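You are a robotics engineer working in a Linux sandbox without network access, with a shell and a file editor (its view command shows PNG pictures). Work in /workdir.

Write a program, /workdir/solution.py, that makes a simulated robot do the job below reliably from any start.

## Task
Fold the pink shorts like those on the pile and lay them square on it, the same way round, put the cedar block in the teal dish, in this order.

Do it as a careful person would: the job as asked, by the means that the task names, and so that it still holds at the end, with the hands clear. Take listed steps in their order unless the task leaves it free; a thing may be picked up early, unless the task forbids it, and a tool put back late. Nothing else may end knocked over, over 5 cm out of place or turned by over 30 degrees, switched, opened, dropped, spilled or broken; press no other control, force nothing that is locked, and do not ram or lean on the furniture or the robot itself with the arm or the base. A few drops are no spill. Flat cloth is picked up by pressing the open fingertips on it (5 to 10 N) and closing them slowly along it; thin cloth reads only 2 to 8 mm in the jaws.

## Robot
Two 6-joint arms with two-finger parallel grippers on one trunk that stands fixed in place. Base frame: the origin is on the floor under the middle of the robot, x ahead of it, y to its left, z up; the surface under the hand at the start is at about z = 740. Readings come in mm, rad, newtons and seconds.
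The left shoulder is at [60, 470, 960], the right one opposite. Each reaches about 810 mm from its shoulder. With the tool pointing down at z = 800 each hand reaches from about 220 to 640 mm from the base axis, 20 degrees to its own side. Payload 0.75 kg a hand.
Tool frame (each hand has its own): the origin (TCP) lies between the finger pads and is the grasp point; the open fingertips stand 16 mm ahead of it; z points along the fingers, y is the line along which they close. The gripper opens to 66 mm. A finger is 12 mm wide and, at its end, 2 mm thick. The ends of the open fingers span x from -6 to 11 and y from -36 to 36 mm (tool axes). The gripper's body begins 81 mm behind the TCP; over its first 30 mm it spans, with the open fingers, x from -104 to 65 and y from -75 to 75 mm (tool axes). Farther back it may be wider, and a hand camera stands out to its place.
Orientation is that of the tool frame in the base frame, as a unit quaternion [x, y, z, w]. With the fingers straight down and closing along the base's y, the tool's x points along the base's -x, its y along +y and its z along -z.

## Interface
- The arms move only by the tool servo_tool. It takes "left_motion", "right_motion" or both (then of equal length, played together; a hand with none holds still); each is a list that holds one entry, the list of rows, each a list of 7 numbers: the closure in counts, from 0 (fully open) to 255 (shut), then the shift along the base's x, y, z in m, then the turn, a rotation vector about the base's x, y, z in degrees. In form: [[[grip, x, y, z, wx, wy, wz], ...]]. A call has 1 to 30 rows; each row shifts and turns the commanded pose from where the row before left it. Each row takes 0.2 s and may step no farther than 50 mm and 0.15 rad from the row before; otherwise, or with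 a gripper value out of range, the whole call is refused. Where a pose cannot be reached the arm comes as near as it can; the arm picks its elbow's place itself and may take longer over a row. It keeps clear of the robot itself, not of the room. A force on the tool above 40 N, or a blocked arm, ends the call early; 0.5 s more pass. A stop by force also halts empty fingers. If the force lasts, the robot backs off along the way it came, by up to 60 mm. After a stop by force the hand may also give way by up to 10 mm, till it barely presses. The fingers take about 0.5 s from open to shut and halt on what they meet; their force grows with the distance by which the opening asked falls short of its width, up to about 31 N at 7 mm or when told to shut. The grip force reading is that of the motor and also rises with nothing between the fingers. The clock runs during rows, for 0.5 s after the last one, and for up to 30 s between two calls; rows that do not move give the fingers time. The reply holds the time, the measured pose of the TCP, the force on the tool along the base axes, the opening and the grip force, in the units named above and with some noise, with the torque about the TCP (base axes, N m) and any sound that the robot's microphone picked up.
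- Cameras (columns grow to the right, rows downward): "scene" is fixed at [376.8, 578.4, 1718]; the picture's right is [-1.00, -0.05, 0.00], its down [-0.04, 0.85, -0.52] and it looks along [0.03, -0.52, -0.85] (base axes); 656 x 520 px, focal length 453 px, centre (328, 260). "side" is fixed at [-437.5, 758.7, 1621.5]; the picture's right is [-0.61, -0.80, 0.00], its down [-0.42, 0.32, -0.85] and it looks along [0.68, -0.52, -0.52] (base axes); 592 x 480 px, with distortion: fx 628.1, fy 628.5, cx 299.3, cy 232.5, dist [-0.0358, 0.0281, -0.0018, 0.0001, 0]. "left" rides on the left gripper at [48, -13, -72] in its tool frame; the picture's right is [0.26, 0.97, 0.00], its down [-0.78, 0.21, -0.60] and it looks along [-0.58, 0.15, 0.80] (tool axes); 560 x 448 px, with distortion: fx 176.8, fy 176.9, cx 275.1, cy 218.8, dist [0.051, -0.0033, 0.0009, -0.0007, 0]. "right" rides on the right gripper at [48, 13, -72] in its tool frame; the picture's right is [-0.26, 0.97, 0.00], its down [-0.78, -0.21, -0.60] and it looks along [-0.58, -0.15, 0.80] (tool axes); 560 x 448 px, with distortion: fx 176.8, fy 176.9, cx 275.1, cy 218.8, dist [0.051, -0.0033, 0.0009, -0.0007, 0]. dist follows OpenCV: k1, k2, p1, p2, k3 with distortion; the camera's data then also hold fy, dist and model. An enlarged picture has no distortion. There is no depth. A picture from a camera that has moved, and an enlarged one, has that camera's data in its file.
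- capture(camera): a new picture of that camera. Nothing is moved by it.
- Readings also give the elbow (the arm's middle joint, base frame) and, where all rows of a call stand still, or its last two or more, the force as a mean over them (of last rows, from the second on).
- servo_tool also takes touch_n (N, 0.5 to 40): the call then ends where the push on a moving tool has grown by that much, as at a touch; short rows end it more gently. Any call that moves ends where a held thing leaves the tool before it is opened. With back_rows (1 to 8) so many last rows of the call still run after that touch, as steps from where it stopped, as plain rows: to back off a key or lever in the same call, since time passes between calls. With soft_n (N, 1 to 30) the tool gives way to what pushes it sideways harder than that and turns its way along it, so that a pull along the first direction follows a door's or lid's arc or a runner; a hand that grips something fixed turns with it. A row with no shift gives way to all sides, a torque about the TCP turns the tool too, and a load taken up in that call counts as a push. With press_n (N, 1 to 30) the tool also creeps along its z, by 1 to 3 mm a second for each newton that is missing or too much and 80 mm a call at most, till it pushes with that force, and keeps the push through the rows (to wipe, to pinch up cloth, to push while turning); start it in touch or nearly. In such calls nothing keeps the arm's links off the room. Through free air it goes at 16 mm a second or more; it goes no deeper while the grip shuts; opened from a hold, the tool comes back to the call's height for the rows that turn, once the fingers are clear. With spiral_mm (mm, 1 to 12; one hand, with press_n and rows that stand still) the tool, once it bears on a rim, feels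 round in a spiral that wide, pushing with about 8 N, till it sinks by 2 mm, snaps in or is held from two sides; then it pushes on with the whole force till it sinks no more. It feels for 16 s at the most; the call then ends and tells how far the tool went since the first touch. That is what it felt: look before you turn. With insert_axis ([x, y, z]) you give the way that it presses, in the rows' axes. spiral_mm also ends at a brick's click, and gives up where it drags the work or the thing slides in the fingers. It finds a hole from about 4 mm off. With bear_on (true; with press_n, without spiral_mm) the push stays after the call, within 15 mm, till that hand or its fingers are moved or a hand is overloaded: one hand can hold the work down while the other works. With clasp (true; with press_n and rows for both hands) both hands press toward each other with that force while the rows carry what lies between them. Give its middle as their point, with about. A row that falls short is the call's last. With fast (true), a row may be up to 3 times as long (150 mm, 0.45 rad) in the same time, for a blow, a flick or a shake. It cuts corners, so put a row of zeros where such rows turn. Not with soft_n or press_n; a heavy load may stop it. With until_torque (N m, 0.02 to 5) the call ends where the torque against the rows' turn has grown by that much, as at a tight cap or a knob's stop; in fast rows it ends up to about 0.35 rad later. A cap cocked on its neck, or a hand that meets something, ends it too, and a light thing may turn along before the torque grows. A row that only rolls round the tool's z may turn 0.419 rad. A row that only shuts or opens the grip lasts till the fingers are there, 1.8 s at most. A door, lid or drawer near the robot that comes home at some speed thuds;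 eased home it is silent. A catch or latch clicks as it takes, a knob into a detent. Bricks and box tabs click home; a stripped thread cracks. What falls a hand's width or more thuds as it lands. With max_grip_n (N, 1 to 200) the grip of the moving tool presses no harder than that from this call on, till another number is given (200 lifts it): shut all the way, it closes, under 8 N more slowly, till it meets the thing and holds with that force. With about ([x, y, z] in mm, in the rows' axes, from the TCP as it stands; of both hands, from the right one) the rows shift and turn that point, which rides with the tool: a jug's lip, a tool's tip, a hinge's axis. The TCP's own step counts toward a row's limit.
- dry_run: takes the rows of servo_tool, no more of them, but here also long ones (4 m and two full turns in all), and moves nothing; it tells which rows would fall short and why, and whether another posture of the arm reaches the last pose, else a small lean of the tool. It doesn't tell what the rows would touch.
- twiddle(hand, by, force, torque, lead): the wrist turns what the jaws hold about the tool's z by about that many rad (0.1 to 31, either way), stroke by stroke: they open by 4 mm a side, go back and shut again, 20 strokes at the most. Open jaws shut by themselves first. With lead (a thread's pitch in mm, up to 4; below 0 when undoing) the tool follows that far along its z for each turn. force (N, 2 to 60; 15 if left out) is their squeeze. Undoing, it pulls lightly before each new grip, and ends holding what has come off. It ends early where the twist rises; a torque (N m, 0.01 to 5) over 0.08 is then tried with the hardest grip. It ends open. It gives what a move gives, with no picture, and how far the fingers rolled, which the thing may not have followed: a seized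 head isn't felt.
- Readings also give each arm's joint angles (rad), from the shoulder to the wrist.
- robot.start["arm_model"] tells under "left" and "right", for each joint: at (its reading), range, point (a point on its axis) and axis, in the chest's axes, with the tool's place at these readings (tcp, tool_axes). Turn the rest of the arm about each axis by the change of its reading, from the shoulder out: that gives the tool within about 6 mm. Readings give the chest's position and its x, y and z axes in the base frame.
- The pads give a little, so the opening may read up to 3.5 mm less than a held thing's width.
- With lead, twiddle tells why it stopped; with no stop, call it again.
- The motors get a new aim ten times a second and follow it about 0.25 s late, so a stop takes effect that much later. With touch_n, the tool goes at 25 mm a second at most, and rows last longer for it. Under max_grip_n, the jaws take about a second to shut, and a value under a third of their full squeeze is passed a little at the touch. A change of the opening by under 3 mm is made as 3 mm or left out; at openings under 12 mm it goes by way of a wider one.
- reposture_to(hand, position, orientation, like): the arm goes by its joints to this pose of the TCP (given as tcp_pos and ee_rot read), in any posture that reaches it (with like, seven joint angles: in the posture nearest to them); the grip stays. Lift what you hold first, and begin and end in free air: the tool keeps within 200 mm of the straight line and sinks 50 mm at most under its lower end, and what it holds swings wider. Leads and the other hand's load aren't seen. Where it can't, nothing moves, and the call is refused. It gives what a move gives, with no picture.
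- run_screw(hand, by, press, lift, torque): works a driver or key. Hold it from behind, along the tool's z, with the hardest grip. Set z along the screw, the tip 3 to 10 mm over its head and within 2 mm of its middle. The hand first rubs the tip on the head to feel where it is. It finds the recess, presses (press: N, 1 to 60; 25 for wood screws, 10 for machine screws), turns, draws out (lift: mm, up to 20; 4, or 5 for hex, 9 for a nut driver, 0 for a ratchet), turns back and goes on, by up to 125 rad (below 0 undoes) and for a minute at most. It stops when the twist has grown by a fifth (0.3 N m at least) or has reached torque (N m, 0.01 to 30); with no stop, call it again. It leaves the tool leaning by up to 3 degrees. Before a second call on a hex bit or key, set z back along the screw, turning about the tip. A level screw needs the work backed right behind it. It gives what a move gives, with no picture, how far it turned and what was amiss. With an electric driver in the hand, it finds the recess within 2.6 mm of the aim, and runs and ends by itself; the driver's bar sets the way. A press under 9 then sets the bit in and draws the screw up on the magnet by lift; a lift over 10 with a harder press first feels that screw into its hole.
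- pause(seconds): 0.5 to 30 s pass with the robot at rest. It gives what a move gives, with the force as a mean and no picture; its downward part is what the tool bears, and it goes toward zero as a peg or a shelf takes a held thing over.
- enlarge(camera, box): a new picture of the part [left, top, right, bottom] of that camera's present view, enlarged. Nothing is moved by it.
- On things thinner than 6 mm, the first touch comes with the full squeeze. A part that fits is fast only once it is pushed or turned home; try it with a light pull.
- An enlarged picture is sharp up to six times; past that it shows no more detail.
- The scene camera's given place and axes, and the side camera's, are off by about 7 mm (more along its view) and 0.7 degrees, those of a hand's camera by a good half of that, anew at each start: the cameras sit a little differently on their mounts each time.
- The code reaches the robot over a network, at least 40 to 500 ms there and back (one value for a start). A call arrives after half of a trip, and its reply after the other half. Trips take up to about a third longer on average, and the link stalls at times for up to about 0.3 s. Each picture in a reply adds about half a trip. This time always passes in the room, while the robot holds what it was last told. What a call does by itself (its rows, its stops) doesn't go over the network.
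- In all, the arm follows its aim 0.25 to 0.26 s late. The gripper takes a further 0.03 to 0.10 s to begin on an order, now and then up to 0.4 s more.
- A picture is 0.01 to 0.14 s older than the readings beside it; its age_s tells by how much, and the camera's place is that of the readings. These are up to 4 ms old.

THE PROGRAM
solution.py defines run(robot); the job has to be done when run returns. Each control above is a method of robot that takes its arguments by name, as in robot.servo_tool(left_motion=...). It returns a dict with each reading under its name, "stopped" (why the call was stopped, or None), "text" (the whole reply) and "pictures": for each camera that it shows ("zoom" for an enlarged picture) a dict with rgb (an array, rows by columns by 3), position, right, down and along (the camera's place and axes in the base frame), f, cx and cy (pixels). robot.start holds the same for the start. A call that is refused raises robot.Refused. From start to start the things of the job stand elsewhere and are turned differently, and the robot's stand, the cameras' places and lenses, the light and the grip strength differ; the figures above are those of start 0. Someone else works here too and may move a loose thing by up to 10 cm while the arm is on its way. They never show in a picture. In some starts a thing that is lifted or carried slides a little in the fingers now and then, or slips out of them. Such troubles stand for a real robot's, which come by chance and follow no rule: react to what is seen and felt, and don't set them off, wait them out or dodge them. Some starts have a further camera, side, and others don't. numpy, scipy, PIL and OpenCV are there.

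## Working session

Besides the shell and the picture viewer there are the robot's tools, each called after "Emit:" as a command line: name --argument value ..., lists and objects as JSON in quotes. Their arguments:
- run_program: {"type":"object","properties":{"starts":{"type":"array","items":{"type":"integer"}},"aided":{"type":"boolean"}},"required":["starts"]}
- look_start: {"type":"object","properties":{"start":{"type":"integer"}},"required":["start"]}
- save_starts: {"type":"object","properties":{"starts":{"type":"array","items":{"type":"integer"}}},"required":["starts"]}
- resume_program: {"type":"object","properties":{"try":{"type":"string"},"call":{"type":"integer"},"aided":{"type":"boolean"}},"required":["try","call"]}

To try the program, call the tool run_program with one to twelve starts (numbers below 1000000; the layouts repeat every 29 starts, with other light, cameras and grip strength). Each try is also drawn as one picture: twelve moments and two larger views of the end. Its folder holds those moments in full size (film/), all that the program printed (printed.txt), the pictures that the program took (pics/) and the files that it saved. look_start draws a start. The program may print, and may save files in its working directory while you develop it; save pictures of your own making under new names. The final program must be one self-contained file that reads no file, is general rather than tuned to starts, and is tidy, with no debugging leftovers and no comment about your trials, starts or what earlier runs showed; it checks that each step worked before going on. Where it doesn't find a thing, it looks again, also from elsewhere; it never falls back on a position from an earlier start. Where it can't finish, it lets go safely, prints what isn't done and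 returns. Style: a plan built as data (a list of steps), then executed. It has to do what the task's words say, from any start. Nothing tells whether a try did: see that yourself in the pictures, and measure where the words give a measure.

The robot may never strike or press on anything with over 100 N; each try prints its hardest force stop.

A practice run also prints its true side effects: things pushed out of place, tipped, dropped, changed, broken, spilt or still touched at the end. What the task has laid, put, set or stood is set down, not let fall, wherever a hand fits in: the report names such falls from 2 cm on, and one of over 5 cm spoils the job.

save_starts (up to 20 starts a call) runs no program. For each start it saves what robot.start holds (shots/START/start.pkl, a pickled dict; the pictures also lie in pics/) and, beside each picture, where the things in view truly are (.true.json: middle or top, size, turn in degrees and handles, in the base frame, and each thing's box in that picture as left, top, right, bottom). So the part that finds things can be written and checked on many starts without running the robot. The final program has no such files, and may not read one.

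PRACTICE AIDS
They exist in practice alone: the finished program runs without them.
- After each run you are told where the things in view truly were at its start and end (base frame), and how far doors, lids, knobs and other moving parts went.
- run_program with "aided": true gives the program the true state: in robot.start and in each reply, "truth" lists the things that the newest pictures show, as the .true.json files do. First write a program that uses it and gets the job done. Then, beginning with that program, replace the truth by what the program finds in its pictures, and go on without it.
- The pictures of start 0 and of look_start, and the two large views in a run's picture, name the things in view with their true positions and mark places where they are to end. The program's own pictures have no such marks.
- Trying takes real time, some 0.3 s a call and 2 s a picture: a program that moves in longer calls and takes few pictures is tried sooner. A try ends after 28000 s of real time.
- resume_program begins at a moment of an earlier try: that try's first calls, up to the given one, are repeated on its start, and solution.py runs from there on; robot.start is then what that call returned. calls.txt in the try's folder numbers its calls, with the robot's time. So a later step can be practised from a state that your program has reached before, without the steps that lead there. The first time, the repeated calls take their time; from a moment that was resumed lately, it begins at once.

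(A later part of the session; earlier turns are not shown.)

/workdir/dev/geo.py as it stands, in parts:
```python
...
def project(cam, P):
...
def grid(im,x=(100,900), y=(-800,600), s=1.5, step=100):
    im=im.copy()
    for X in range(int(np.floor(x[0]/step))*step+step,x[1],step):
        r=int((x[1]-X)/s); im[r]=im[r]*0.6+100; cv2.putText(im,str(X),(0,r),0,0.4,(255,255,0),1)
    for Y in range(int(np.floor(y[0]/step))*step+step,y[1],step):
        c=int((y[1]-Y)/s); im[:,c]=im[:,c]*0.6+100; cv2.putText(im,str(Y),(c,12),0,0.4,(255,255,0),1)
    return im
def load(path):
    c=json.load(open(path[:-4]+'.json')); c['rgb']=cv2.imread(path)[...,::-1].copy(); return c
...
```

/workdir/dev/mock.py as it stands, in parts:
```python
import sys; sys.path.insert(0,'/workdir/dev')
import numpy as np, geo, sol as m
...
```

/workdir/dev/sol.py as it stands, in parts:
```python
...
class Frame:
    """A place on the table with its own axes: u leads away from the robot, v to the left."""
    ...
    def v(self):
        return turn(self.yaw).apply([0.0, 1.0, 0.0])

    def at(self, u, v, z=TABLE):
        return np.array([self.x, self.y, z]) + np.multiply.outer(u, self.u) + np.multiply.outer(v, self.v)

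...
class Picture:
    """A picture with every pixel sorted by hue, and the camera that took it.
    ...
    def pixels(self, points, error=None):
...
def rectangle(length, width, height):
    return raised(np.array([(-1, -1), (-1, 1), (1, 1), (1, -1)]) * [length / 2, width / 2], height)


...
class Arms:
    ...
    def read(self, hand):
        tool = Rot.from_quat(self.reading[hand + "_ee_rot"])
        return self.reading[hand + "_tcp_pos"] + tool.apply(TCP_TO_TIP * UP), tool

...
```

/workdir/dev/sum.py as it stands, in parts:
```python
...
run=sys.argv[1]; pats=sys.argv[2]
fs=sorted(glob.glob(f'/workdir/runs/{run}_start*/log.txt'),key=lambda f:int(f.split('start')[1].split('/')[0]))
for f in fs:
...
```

```bash
cd /workdir; cat > dev/mv.py <<'E'
import sys,glob,cv2,json,numpy as np
sys.path.insert(0,'/workdir/dev')
from geo import *
import sol
# usage: mv.py view cols width run tags [starts]   view: scene/side/left/right (raw), top (scene from above), htop (right cam from above), ltop
view,cols,W,run,tags=sys.argv[1],int(sys.argv[2]),int(sys.argv[3]),sys.argv[4],sys.argv[5].split(','); ims=[]
ds=sorted(glob.glob(f'/workdir/runs/{run}_start*'),key=lambda f:int(f.split('start')[1]))
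cam={'top':'scene','half':'scene','pack':'right','spack':'scene','ltop':'left','rtop':'right'}.get(view,view)
for d in ds:
    s=d.split('start')[1]
    if len(sys.argv)>6 and s not in sys.argv[6:]: continue
    L=open(d+'/log.txt').read().split('\n'); st=json.load(open(d+'/state.json')); fs=sorted(glob.glob(f'{d}/pics/*_{cam}.png'))
    for tag in tags:
        n=int(tag) if tag.isdigit() else next((int(l.split()[2]) for l in L[::-1] if l.startswith(f' SNAP {tag} ')),None)
        if n is None: continue
        f=[f for f in fs if int(f.split('/')[-1][:3])<=n][-1]; p=load(f); im=p['rgb']; P=sol.Picture(cam,p,st['errors'][cam])
        def rect(F,u,v,z,s):
            U,V=np.meshgrid(np.arange(*u,-s),np.arange(*v,-s),indexing='ij'); uv=P.pixels(F.at(U,V,z)).astype(np.float32)
            return cv2.remap(p['rgb'],uv[...,0],uv[...,1],cv2.INTER_CUBIC)
        if view in('top','ltop','rtop'): im=grid(rect(sol.Frame(0,0,0),(800,120),(480,-560),746,1.5),(120,800),(-560,480),1.5)
        elif view=='half': im=grid(rect(sol.Frame(0,0,0),(740,140),(300,-180),748,1),(140,740),(-180,300),1)
        elif view in('pack','spack'):
            im=rect(sol.Frame(*st['pile']),(200,-200),(220,-220),783,.8); cv2.rectangle(im,(77,76),(473,424),(0,255,0),1)
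        elif cam in('scene','side'):
            uv=project(p,np.array([[x,y,z] for x in(170,720) for y in(-480,330) for z in(740,950)]))
            lo=np.maximum(np.nanmin(uv,0),0).astype(int); hi=np.minimum(np.nanmax(uv,0),im.shape[1::-1]).astype(int); im=im[lo[1]:hi[1],lo[0]:hi[0]]
        H=int(W*(0.8 if view in('scene','side','left','right') else im.shape[0]/im.shape[1])); k=min(W/im.shape[1],H/im.shape[0])
        im=cv2.resize(im,None,fx=k,fy=k,interpolation=cv2.INTER_AREA if k<1 else cv2.INTER_CUBIC); o=np.zeros((H,W,3),np.uint8); o[:im.shape[0],:im.shape[1]]=im[:H,:W]
        cv2.putText(o,f'{s} {tag}',(4,H-6),0,0.55,(0,255,0),2); ims.append(o)
while len(ims)%cols: ims.append(ims[0]*0)
cv2.imwrite('/workdir/dev/v.png',np.vstack([np.hstack(ims[i:i+cols]) for i in range(0,len(ims),cols)])[...,::-1])
E
python3 dev/mv.py half 5 300 016 halved
```

```text
(no output)
```

View /workdir/dev/v.png

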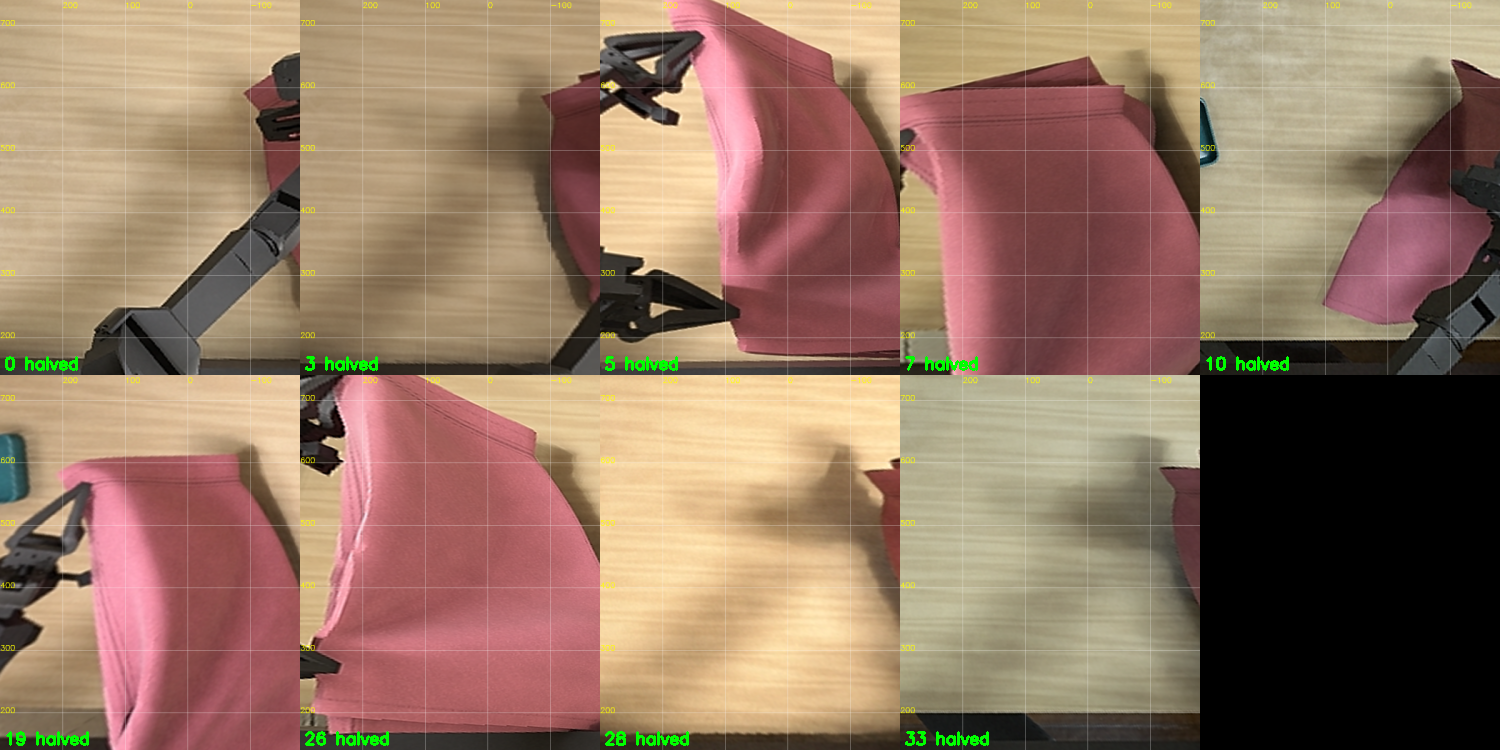

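```bash
cd /workdir; ls runs/016_start3/pics | grep png | tr '\n' ' '; sed -n 1,8p runs/016_start3/calls.txt; du -sh runs; df -h /workdir | tail -1
```

```text
000_left.png 000_right.png 000_scene.png 000_side.png 002_left.png 003_right.png 004_scene.png 005_side.png 006_left.png 007_scene.png 008_side.png 017_left.png 018_right.png 019_scene.png 020_side.png 024_scene.png 029_scene.png 030_right.png 032_scene.png 039_left.png 040_scene.png 041_side.png 042_scene.png 044_right.png 045_scene.png 046_side.png 053_right.png 054_scene.png 055_side.png 057_left.png 058_right.png 060_scene.png 061_side.png 063_left.png 064_right.png 066_scene.png 067_side.png 071_scene.png 074_scene.png 078_scene.png 080_scene.png 085_scene.png 086_right.png 1 1.4 s servo_tool
2 1.7 s capture
3 2.4 s capture
4 3.0 s capture
5 3.7 s capture
6 7.0 s capture
7 7.7 s capture
8 8.4 s capture
1.1G	runs
/dev/vda        252G  2.8G   79G   4% /
```

```bash
cd /workdir; python3 - <<'E'
s=open('dev/mv.py').read()
s=s.replace("fs=sorted(glob.glob(f'{d}/pics/*_{cam}.png'))","caps=[int(l.split()[0]) for l in open(d+'/calls.txt') if 'capture' in l or 'enlarge' in l]; al=[f for f in sorted(glob.glob(f'{d}/pics/*.png')) if '/000_' not in f]; fs=[(n,f) for n,f in zip(caps,al) if f.endswith(cam+'.png')]")
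s=s.replace("f=[f for f in fs if int(f.split('/')[-1][:3])<=n][-1]","f=[f for k,f in fs if k<=n][-1]")
open('dev/mv.py','w').write(s)
E
python3 dev/mv.py half 5 300 016 halved
```

```text
(no output)
```

View /workdir/dev/v.png

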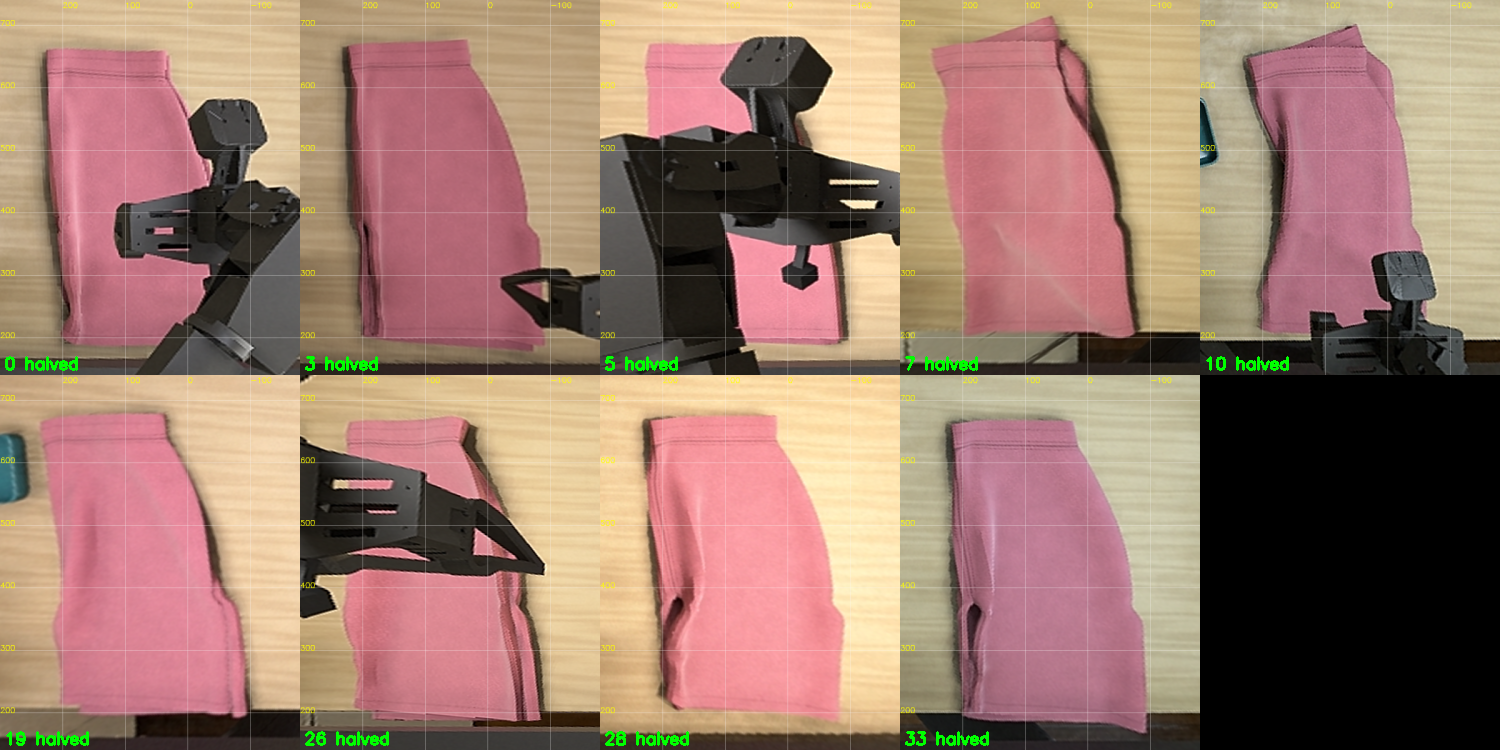

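```bash
cd /workdir; python3 dev/mv.py right 5 310 016 test; grep -H -E "SNAP (pressed|test|hang) " runs/016_start{7,10,19,26,28}/log.txt | cut -d/ -f2,3 | sed 's/log.txt://; s/016_start//'
```

```text
7/ SNAP pressed 21 [[189,-228,742],[176,301,672],[615,287,745],[664,-103,749]] [653,91,743] 769.0
7/ SNAP test 26 [[204,-200,755],[169,293,695],[633,245,747],[669,-41,751]] [645,99,849] 849.0
7/ SNAP hang 28 [[175,-202,801],[230,65,742],[650,-55,795],[610,-116,801]] [619,-41,976] 1050.0
10/ SNAP pressed 21 [[184,-244,741],[170,293,701],[636,233,745],[661,-161,749]] [655,35,743] 768.0
10/ SNAP test 26 [[191,-210,743],[178,293,738],[655,167,744],[670,-91,748]] [647,38,847] 855.0
10/ SNAP hang 28 [[180,-223,806],[257,103,742],[654,-76,791],[621,-122,805]] [614,-54,956] 1054.0
19/ SNAP pressed 21 [[179,-242,740],[171,294,698],[634,227,745],[653,-165,749]] [653,29,743] 769.0
19/ SNAP test 25 [[168,-209,725],[179,254,678],[621,205,749],[651,-132,749]] [638,38,787] 817.0
19/ SNAP hang 27 [[214,-310,819],[193,-304,777],[595,-64,781],[617,-103,782]] [626,-47,966] 1052.0
26/ SNAP pressed 21 [[187,-228,742],[173,304,689],[630,271,745],[669,-122,749]] [660,74,744] 764.0
26/ SNAP test 25 [[186,-201,751],[172,257,683],[623,239,754],[664,-87,754]] [644,85,793] 813.0
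26/ SNAP hang 27 [[175,-241,806],[181,-204,776],[584,-64,784],[617,-131,798]] [615,-50,957] 1054.0
28/ SNAP pressed 21 [[175,-223,742],[141,310,743],[633,260,745],[658,-134,749]] [655,61,743] 759.0
28/ SNAP test 25 [[176,-195,755],[142,263,755],[631,225,746],[656,-101,755]] [651,70,798] 815.0
28/ SNAP hang 27 [[177,-260,811],[213,-223,770],[596,-76,782],[618,-117,793]] [631,-44,962] 1050.0
```

View /workdir/dev/v.png

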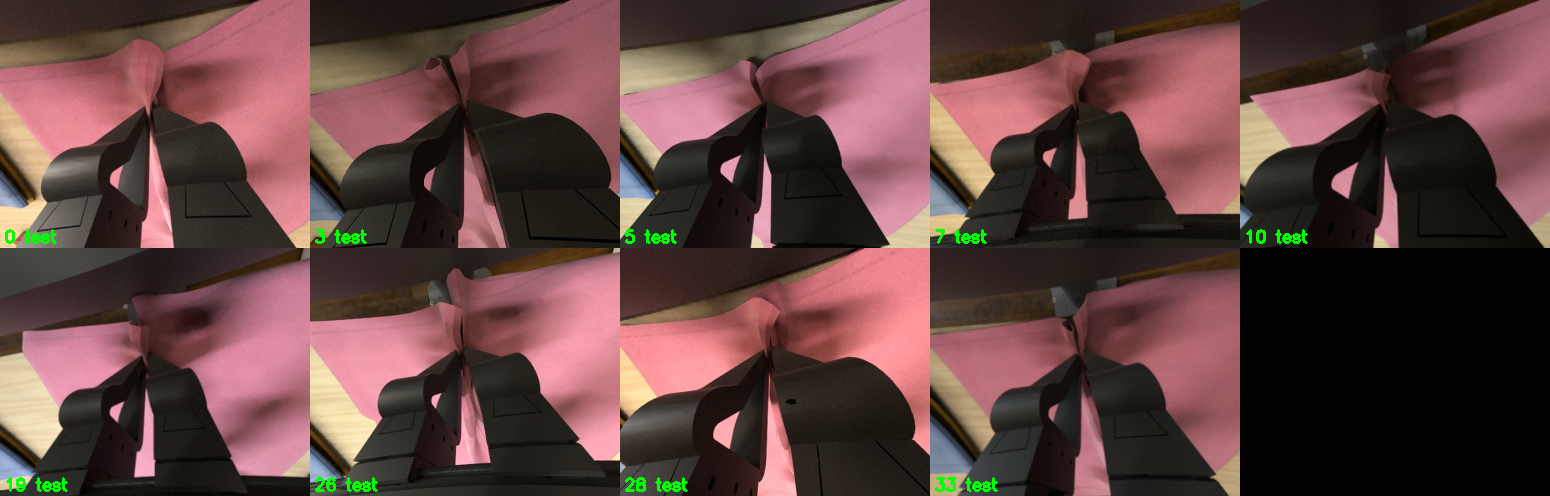

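```bash
cd /workdir/dev; wc -l p1.py p2.py p3.py harness.py mk.sh mock.py sum.py mv.py geo.py; cat p1.py
```

```text
  113 p1.py
  318 p2.py
  203 p3.py
   56 harness.py
   13 mk.sh
   38 mock.py
   23 sum.py
   31 mv.py
   37 geo.py
  832 total
from dataclasses import dataclass

import cv2
import numpy as np
from scipy.ndimage import map_coordinates
from scipy.optimize import least_squares
from scipy.spatial.transform import Rotation as Rot

TABLE = 740.0
UP = np.array([0.0, 0.0, 1.0])


def turn(degrees, axis=UP):
    return Rot.from_rotvec(np.radians(degrees) * np.asarray(axis))


def heading(vector):
    return float(np.degrees(np.arctan2(vector[1], vector[0])))


def at_height(point, z):
    return np.array([point[0], point[1], z], float)


@dataclass
class Frame:
    """A place on the table with its own axes: u leads away from the robot, v to the left."""
    x: float
    y: float
    yaw: float

    @property
    def u(self):
        return turn(self.yaw).apply([1.0, 0.0, 0.0])

    @property
    def v(self):
        return turn(self.yaw).apply([0.0, 1.0, 0.0])

    def at(self, u, v, z=TABLE):
        return np.array([self.x, self.y, z]) + np.multiply.outer(u, self.u) + np.multiply.outer(v, self.v)

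    def local(self, point):
        return (np.asarray(point)[..., :2] - [self.x, self.y]) @ np.array([self.u[:2], self.v[:2]]).T


# ---------------------------------------------------------------- pictures

# Hues are (log red/green, log blue/green), taken against that of the bare table.
WOOD_HUE = np.array([0.13, -0.27])
HUES = {"table": (0.0, 0.0), "pink": (0.35, 0.35), "blue": (-0.32, 0.47), "teal": (-0.62, 0.26),
        "cedar": (0.37, 0.0), "yellow": (0.12, -0.6), "robot": (-0.12, 0.25)}
LABEL = {name: index for index, name in enumerate(HUES)}


class Picture:
    """A picture with every pixel sorted by hue, and the camera that took it.

    A camera's error is a rotation vector in degrees and a shift in mm, both in its own axes.
    """

    def __init__(self, camera, data, error):
        self.camera = camera
        self.place = np.array(data["position"], float)
        self.axes = np.array([data["right"], data["down"], data["along"]], float).T
        self.focus = np.array([data["f"], data.get("fy", data["f"])])
        self.centre = np.array([data["cx"], data["cy"]])
        self.lens = data.get("dist", [0.0] * 5)
        self.error = np.array(error, float)
        self.labels = self.sort_pixels(data["rgb"])

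    def pixels(self, points, error=None):
        error = self.error if error is None else error
        local = ((points - self.place) @ self.axes - error[3:]) @ Rot.from_rotvec(error[:3], degrees=True).as_matrix()
        x, y = np.moveaxis(local[..., :2] / np.maximum(local[..., 2:], 1.0), -1, 0)
        k1, k2, p1, p2, k3 = self.lens
        r2 = np.minimum(x * x + y * y, 5.0)
        gain = 1 + r2 * (k1 + r2 * (k2 + r2 * k3))
        bent = [x * gain + 2 * p1 * x * y + p2 * (r2 + 2 * x * x), y * gain + p1 * (r2 + 2 * y * y) + 2 * p2 * x * y]
        return np.stack(bent, -1) * self.focus + self.centre

    @staticmethod
    def sample(image, pixels, outside):
        return map_coordinates(image, [pixels[..., 1], pixels[..., 0]], order=0, cval=outside)

    def labels_at(self, pixels):
        return self.sample(self.labels, pixels, LABEL["robot"])

    def sort_pixels(self, rgb):
        red, green, blue = np.moveaxis(np.log(cv2.GaussianBlur(rgb.astype(np.float32), (0, 0), 0.8) + 8), -1, 0)
        hue = np.stack([red - green, blue - green], -1)
        x, y = np.mgrid[200:800:8, -560:560:8]
        top = self.pixels(np.stack([x, y, np.full_like(x, TABLE)], -1).reshape(-1, 3))
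        seen = np.stack([self.sample(plane, top, np.nan) for plane in (hue[..., 0], hue[..., 1], green)], -1)
        wood = np.append(WOOD_HUE, np.log(170.0))
        for _ in range(3):
            like = (np.linalg.norm(seen[:, :2] - wood[:2], axis=1) < 0.15) & (seen[:, 2] > wood[2] - 0.6)
            if like.sum() > 50:
                wood = np.median(seen[like], axis=0)
        apart = np.linalg.norm(hue[..., None, :] - wood[:2] - np.array(list(HUES.values())), axis=-1)
        labels = apart.argmin(-1).astype(np.uint8)
        dim = np.isin(labels, (LABEL["table"], LABEL["yellow"])) & (green < wood[2] - 0.62)
        labels[dim | (np.max([red, green, blue], axis=0) < wood[2] - 1.35)] = LABEL["robot"]
        return labels

    def true_place(self, point):
        """Where a point that rides with the camera truly is, given where the readings put it."""
        local = Rot.from_rotvec(self.error[:3], degrees=True).apply((point - self.place) @ self.axes)
        return self.place + self.axes @ (local + self.error[3:])


# ---------------------------------------------------------------- finding things
```

```bash
cd /workdir/dev; cat p2.py
```

```text
@dataclass
class Shape:
    """An outline in a thing's own frame: its corners (u, v, height) run clockwise, its sides reach down to foot.

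    Each bend is a function that gives the shift of the points for one unit of a further parameter.
    """
    colour: str
    corners: np.ndarray
    foot: float
    yaws: range
    bends: tuple = ()

    def __post_init__(self):
        self.corners = np.array(self.corners, float)
        self.top = TABLE + self.corners[:, 2].max()
        points, normals = [], []
        for a, b in zip(self.corners, np.roll(self.corners, -1, axis=0)):
            count = max(1, int(np.linalg.norm(b - a) / 5))
            points += [a + (b - a) * (i + 0.5) / count for i in range(count)]
            normals += [np.cross(UP, b - a) / np.hypot(*(b - a)[:2])] * count
        self.points, self.normals = np.array(points), np.array(normals)

    def place(self, pose, points):
        """Own points (u, v, height) in the base frame; pose is x, y, yaw and the amounts of the bends."""
        points = np.array(points, float)
        u, v = own = points.T[:2]
        for amount, bend in zip(pose[3:], self.bends):
            du, dv = bend(*own)
            u, v = u + amount * du, v + amount * dv
        return Frame(*pose[:3]).at(u, v) + np.multiply.outer(points.T[2], UP)

    def edges(self, pose, eye):
        """The points and normals of the silhouette as seen from eye."""
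        points, normals = self.place(pose, self.points), turn(pose[2]).apply(self.normals)
        facing = np.clip(((eye - points) * normals).sum(1) / 20, 0, 1)
        points[:, 2] += facing * (TABLE + self.foot - points[:, 2])
        return points, normals


def rough_pose(shape, pictures, near=None):
    """The best match of the filled outline with the table seen from above, and its share of a full match."""
    size = np.linalg.norm(shape.corners[:, :2], axis=1).max()
    cell = 5.0 if size > 100 else 2.5
    x, y = np.mgrid[50:900:cell, -850:700:cell]
    points = np.stack([x, y, np.full_like(x, shape.top)], -1)
    votes, views = np.zeros_like(x), np.zeros_like(x)
    for picture in pictures:
        labels = picture.labels_at(picture.pixels(points))
        views += labels != LABEL["robot"]
        votes += labels == LABEL[shape.colour]
    evidence = ((2 * votes - views) / np.maximum(views, 1)).astype(np.float32)
    allowed = np.hypot(x - near[0], y - near[1]) < near[2] if near else x > 0
    half = int(size / cell) + 6
    best = (-2.0, None)
    for yaw in shape.yaws:
        corners = Frame(0, 0, yaw).at(*shape.corners.T[:2])[:, 1::-1] / cell + half
        inside = cv2.fillPoly(np.zeros((2 * half + 1,) * 2, np.float32), [corners.round().astype(np.int32)], 1)
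        kernel = 2 * inside - cv2.dilate(inside, np.ones((9, 9)))
        match = cv2.filter2D(evidence, -1, kernel / np.abs(kernel).sum(), borderType=cv2.BORDER_CONSTANT)
        index = np.unravel_index(np.where(allowed, match, -1).argmax(), match.shape)
        if match[index] > best[0]:
            best = (match[index], [x[index], y[index], yaw] + [0.0] * len(shape.bends))
    return np.array(best[1]), best[0]


def edge_hits(picture, shape, pose, window):
    """For each point of the outline, the nearest pixel on its normal, within window mm, where the colour ends."""
    points, normals = shape.edges(pose, picture.place)
    origin = picture.pixels(points)
    along = picture.pixels(points + np.cross(normals, UP)) - origin
    out = along[:, ::-1] * [1, -1]
    out /= np.linalg.norm(out, axis=1, keepdims=True) + 1e-9
    outward = ((picture.pixels(points + normals) - origin) * out).sum(1)
    out *= np.sign(outward)[:, None]
    steps = np.arange(-70, 70, 0.5)
    labels = picture.labels_at(origin[:, None] + steps[:, None] * out[:, None])
    own, hidden = labels == LABEL[shape.colour], labels == LABEL["robot"]
    ends = own[:, :-12] & own[:, 4:-8] & ~own[:, 5:-7] & ~own[:, 12:] & ~hidden[:, 12:]
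    offsets = steps[4:-8] + 0.25
    away = np.where(ends, np.abs(offsets), np.inf)
    found = away.min(1) < np.maximum(window * np.abs(outward), 2.0)
    return found, (origin + offsets[away.argmin(1)][:, None] * out)[found], out[found], np.abs(outward)[found]


def fit_outline(shape, pose, pictures, doubts, windows):
    """Fit the pose and each camera's error to the edges. Returns the pose and the share of the outline that was met."""
    size, expected = len(pose), [picture.error.copy() for picture in pictures]
    spread = np.concatenate([np.repeat(doubt, 3) for doubt in doubts])
    state = np.concatenate([pose, np.zeros(len(spread))])
    loose = np.array([200.0, 200.0, 45.0] + [20.0] * len(shape.bends))
    for window in windows:
        hits = [edge_hits(picture, shape, state[:size], window) for picture in pictures]

        def misses(guess):
            parts = [(guess[:size] - pose) / loose, guess[size:] / spread]
            for i, (picture, (found, pixels, out, scale)) in enumerate(zip(pictures, hits)):
                points = shape.edges(guess[:size], picture.place)[0][found]
                error = expected[i] + guess[size + 6 * i:size + 6 * i + 6]
                miss = ((picture.pixels(points, error) - pixels) * out).sum(1) / np.hypot(1.0, scale * window / 5)
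                parts.append(0.4 * np.sign(miss) * np.sqrt(np.log1p(miss * miss)))
            return np.concatenate(parts)

        state = least_squares(misses, state, x_scale=np.concatenate([np.ones(size), spread]), max_nfev=12).x
        for i, picture in enumerate(pictures):
            picture.error = expected[i] + state[size + 6 * i:size + 6 * i + 6]
    return state[:size], np.any([hit[0] for hit in hits], axis=0).mean()


def raised(corners, height):
    return np.column_stack([corners, np.broadcast_to(height, len(corners))])


def rectangle(length, width, height):
    return raised(np.array([(-1, -1), (-1, 1), (1, 1), (1, -1)]) * [length / 2, width / 2], height)


# The shorts' frame has its origin in the middle of the waistband; the legs lie toward -u.
LENGTH = 480.0
LEFT_HALF = np.array([(0, 36), (0, 317), (172, 301), (192, 286), (220, 285), (262, 277), (325, 258), (398, 224),
                      (441, 199), (480, 197)], float) - [LENGTH, 0]
RIGHT_HALF = LEFT_HALF[::-1] * [1, -1]
CROTCH = np.array([(160, -20), (176, -16), (187, -9), (192, 0), (187, 9), (176, 16), (160, 20)], float) - [LENGTH, 0]
FLAT = raised(np.vstack([LEFT_HALF, RIGHT_HALF, CROTCH]), 5)

SHORTS = Shape("pink", FLAT, 3, range(-30, 31, 3))
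JOINED = Shape("pink", FLAT, 3, range(-30, 31, 3), bends=(
    lambda u, v: (-np.abs(v) / LENGTH, np.sign(v) * u / LENGTH),       # the halves swing in about the waistband
    lambda u, v: (0 * u, np.sign(v) * np.minimum(u / 192 + 1.5, 0)),   # the legs shear inward
    lambda u, v: (0 * u, (u / LENGTH) ** 2),                           # the whole is bowed sideways
    lambda u, v: (v / 317, 0 * u)))                                    # one half lies ahead of the other
HALVED = Shape("pink", raised(np.vstack([RIGHT_HALF[:-1], [(-LENGTH, -30), (0, 0)]]), 11), 3, range(-30, 31, 3), bends=(
    lambda u, v: (0 * u, (v > -35) * (1 + u / LENGTH)),                # the fold's edge at the waistband
    lambda u, v: (0 * u, (v > -35) * -u / LENGTH)))                    # and at the hem
PILE_SIZE, PILE_TOP = np.array([278.0, 317.0]), TABLE + 32
PILE = Shape("blue", [(-135, -120, 28), (-135, 152, 32), (134, 152, 32), (134, -36, 32), (95, -39, 30), (63, -58, 26),
                      (63, -135, 20), (50, -138, 20), (50, -151, 18), (-67, -137, 20)], 17, range(-30, 31, 3))
BLOCK = Shape("cedar", rectangle(55, 36, 22), 0, range(-90, 90, 6))
DISH = Shape("teal", rectangle(108, 108, 22), 12, range(-45, 45, 6))


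# ---------------------------------------------------------------- arms

LEFT, RIGHT = HANDS = ("left", "right")
SHOULDER = {LEFT: np.array([60.0, 470.0, 960.0]), RIGHT: np.array([60.0, -470.0, 960.0])}
UPPER_ARM, FOREARM, WRIST_TO_TIP, TCP_TO_TIP, OPEN = 305.8, 300.0, 215.7, 16.0, 66.0


def attitude(yaw=0.0, lean=0.0):
    """Fingers down and closing across the heading yaw, their tips leaning toward it."""
    return turn(yaw) * turn(-lean, [0.0, 1.0, 0.0]) * Rot.from_quat([0, 1, 0, 0])


def room(hand, tip, tools):
    """How far, in mm or their like, the arm stays from its limits for each tool attitude (as matrices)."""
    def dot(a, b):
        return (a * b).sum(-1)

    along = tools[..., 2]
    wrist = tip - WRIST_TO_TIP * along - SHOULDER[hand]
    span, swing = np.linalg.norm(wrist, axis=-1), np.arctan2(wrist[..., 1], wrist[..., 0])
    spread = np.clip((UPPER_ARM ** 2 + span ** 2 - FOREARM ** 2) / (2 * UPPER_ARM * span), -1, 1)
    drop = np.arccos(wrist[..., 2] / span) - np.arccos(spread)
    elbow = UPPER_ARM * np.stack([np.sin(drop) * np.cos(swing), np.sin(drop) * np.sin(swing), np.cos(drop)], -1)
    forearm = (wrist - elbow) / np.linalg.norm(wrist - elbow, axis=-1, keepdims=True)
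    side = np.stack([-np.sin(swing), np.cos(swing), 0 * swing], -1)
    bend = np.arccos(np.clip(dot(forearm, along), -1, 1))
    twist = np.arctan2(dot(along, side), dot(along, np.cross(side, forearm)))
    hinge = np.cross(forearm, along)
    roll = np.arctan2(dot(np.cross(hinge, tools[..., 1]), along), dot(hinge, tools[..., 1]))
    return np.min([585 - span, (1.4 - drop) * 300, (2.1 - bend) * 200, (bend - 0.15) * 200,
                   (1.9 - np.abs(twist)) * 100, (2.9 - np.abs(roll)) * 100], axis=0)


def within_reach(hand, tip, tool, cheap, dear, ratio=3.0, limits=(60, 45)):
    """The attitude tool, turned as little as it takes to reach tip: rather about the axis cheap than about dear."""
    a, b = np.mgrid[-limits[0]:limits[0] + 1:2.0, -limits[1]:limits[1] + 1:1.5].reshape(2, -1)
    tools = Rot.from_rotvec(np.outer(b, dear), degrees=True) * Rot.from_rotvec(np.outer(a, cheap), degrees=True) * tool
    return tools[np.argmin(np.hypot(a, ratio * b) + 10 * np.maximum(0, 8 - room(hand, tip, tools.as_matrix())))]


class Arms:
    """Moves the fingertips. A waypoint maps hands to (tip, attitude) or (tip, attitude, opening)."""

    def __init__(self, robot):
        self.robot, self.reading = robot, robot.start
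        self.skew = {hand: Rot.identity() for hand in HANDS}    # true attitude = read attitude * skew
        self.offset = {hand: np.zeros(3) for hand in HANDS}     # true tip = read tip + offset
        self.opening = {hand: OPEN for hand in HANDS}
        self.sent = {hand: self.read(hand) for hand in HANDS}

    def read(self, hand):
        tool = Rot.from_quat(self.reading[hand + "_ee_rot"])
        return self.reading[hand + "_tcp_pos"] + tool.apply(TCP_TO_TIP * UP), tool

    def tip(self, hand):
        return self.read(hand)[0] + self.offset[hand]

    def aim(self, hand):
        return self.sent[hand][0] + self.offset[hand], self.sent[hand][1] * self.skew[hand]

    def width(self, hand):
        return self.reading[hand + "_grip_width"]

    def shifted(self, hands, shift):
        return {hand: (self.aim(hand)[0] + shift, self.aim(hand)[1]) for hand in hands}

    def states(self, way, step):
        """The commanded tip, attitude and opening of each hand, row by row."""
        now = {hand: (*self.sent[hand], self.opening[hand]) for hand in HANDS if any(hand in point for point in way)}
        for point in way:
            goal = dict(now)
            for hand, (tip, tool, *opening) in point.items():
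                goal[hand] = (tip - self.offset[hand], tool * self.skew[hand].inv(), (*opening, now[hand][2])[0])
            turns = {hand: (goal[hand][1] * now[hand][1].inv()).as_rotvec() for hand in now}
            count = int(np.ceil(max(1, *(np.linalg.norm(goal[hand][0] - now[hand][0]) / step for hand in now),
                                    *(np.linalg.norm(turns[hand]) / 0.14 for hand in now))))
            for share in np.arange(1, count + 1) / count:
                yield {hand: (tip + share * (goal[hand][0] - tip), Rot.from_rotvec(share * turns[hand]) * tool,
                              opening + share * (goal[hand][2] - opening)) for hand, (tip, tool, opening) in now.items()}
            now = goal

    def move(self, *way, step=46.0, **options):
        """Go through the waypoints. Returns whether the hands got to the last one."""
        states = list(self.states(way, step))
        for first in range(0, len(states), 30):
            rows = {hand: [] for hand in states[0]}
            for state in states[first:first + 30]:
                for hand, (tip, tool, opening) in state.items():
                    last_tip, last_tool = self.sent[hand]
                    shift = tip - last_tip - tool.apply(TCP_TO_TIP * UP) + last_tool.apply(TCP_TO_TIP * UP)
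                    rows[hand].append([float(np.clip(255 * (1 - opening / OPEN), 0, 255)), *(shift / 1000).tolist(),
                                       *(tool * last_tool.inv()).as_rotvec(degrees=True).tolist()])
                    self.sent[hand], self.opening[hand] = (tip, tool), opening
            self.reading = self.robot.servo_tool(**{hand + "_motion": [rows[hand]] for hand in rows}, **options)
            if self.reading["stopped"] or "out of reach" in self.reading["text"]:
                self.sent.update({hand: self.read(hand) for hand in rows})
                return False
        return True

    def grip(self, hands, opening, **options):
        return self.move({hand: (*self.aim(hand), opening) for hand in hands}, **options)

    def settle(self, point):
        """Take out most of what the soft joints trail sideways behind this waypoint; returns it so corrected."""
        return {hand: (tip + 0.8 * (tip - self.tip(hand)) * [1, 1, 0], *rest) for hand, (tip, *rest) in point.items()}

    def press(self, spots, depth=10.0):
        """Come down on the spots with open fingers and bear on them."""
        def above(point, height):
            return {hand: (tip + (height + heel(tool)) * UP, tool, OPEN) for hand, (tip, tool) in point.items()}

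        def heel(tool):
            return max(tool.apply([-11.0, 0.0, 0.0])[2], tool.apply([6.0, 0.0, 0.0])[2])

        self.move(above(spots, 50), above(spots, 12))
        spots = self.settle(spots)
        return self.move(above(spots, 3), above(spots, -depth / 2), above(spots, -depth))

    def shut(self, hands):
        if not self.grip(hands, 0.0, max_grip_n=GRIP_FORCE):
            self.grip(hands, 0.0, max_grip_n=GRIP_FORCE)


GRIP_FORCE = 28.0


class Eyes:
    """Finds things. The first survey learns each camera's error; each later one tells where the fingertips truly are."""

    def __init__(self, robot, arms):
        self.robot, self.arms = robot, arms
        self.fixed = [camera for camera in ("scene", "side") if camera in robot.start["pictures"]]
        self.errors = {}

    def look(self, hands):
        return [Picture(camera, self.robot.capture(camera=camera)["pictures"][camera], self.errors.get(camera, np.zeros(6)))
                for camera in (*hands, *self.fixed)]

    def calibrate(self, shape):
        pictures = self.look(HANDS)
        doubts = [(3.0, 5.0) if picture.camera in HANDS else (0.5, 5.0) for picture in pictures]
        pose, share = fit_outline(shape, rough_pose(shape, pictures)[0], pictures, doubts, (45, 30, 18, 10, 7))
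        if share < 0.7:
            return None
        for picture in pictures:
            self.errors[picture.camera] = picture.error
        self.correct_hands(pictures)
        return pose

    def correct_hands(self, pictures):
        for picture in pictures:
            if picture.camera in HANDS:
                tip, tool = self.arms.read(picture.camera)
                self.arms.offset[picture.camera] = (picture.true_place(tip) - tip) * [1, 1, 0]
                self.arms.skew[picture.camera] = Rot.from_rotvec(tool.inv().apply(picture.axes @ picture.error[:3]), degrees=True)

    def find(self, shape, pictures, near=None, least=0.5):
        """The pose of the shape in these pictures, or None."""
        pose, match = rough_pose(shape, pictures, near)
        doubts = [(0.8, 4.0) if picture.camera in HANDS else (0.1, 1.0) for picture in pictures]
        windows = (40, 25, 14, 8) if shape.bends else (20, 12, 7)
        pose, share = fit_outline(shape, pose, pictures, doubts, windows)
        note("find", shape, pose, match, share, pictures)
        return pose if match > 0.2 and share >= least else None

    def sight(self, shape, hands, near=None, least=0.5):
        """Find the shape, and learn from it where these hands truly are in their present posture."""
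        pictures = self.look(hands)
        pose = self.find(shape, pictures, near, least)
        if pose is not None:
            self.correct_hands(pictures)
        return pose


def note(*args):
    pass
```

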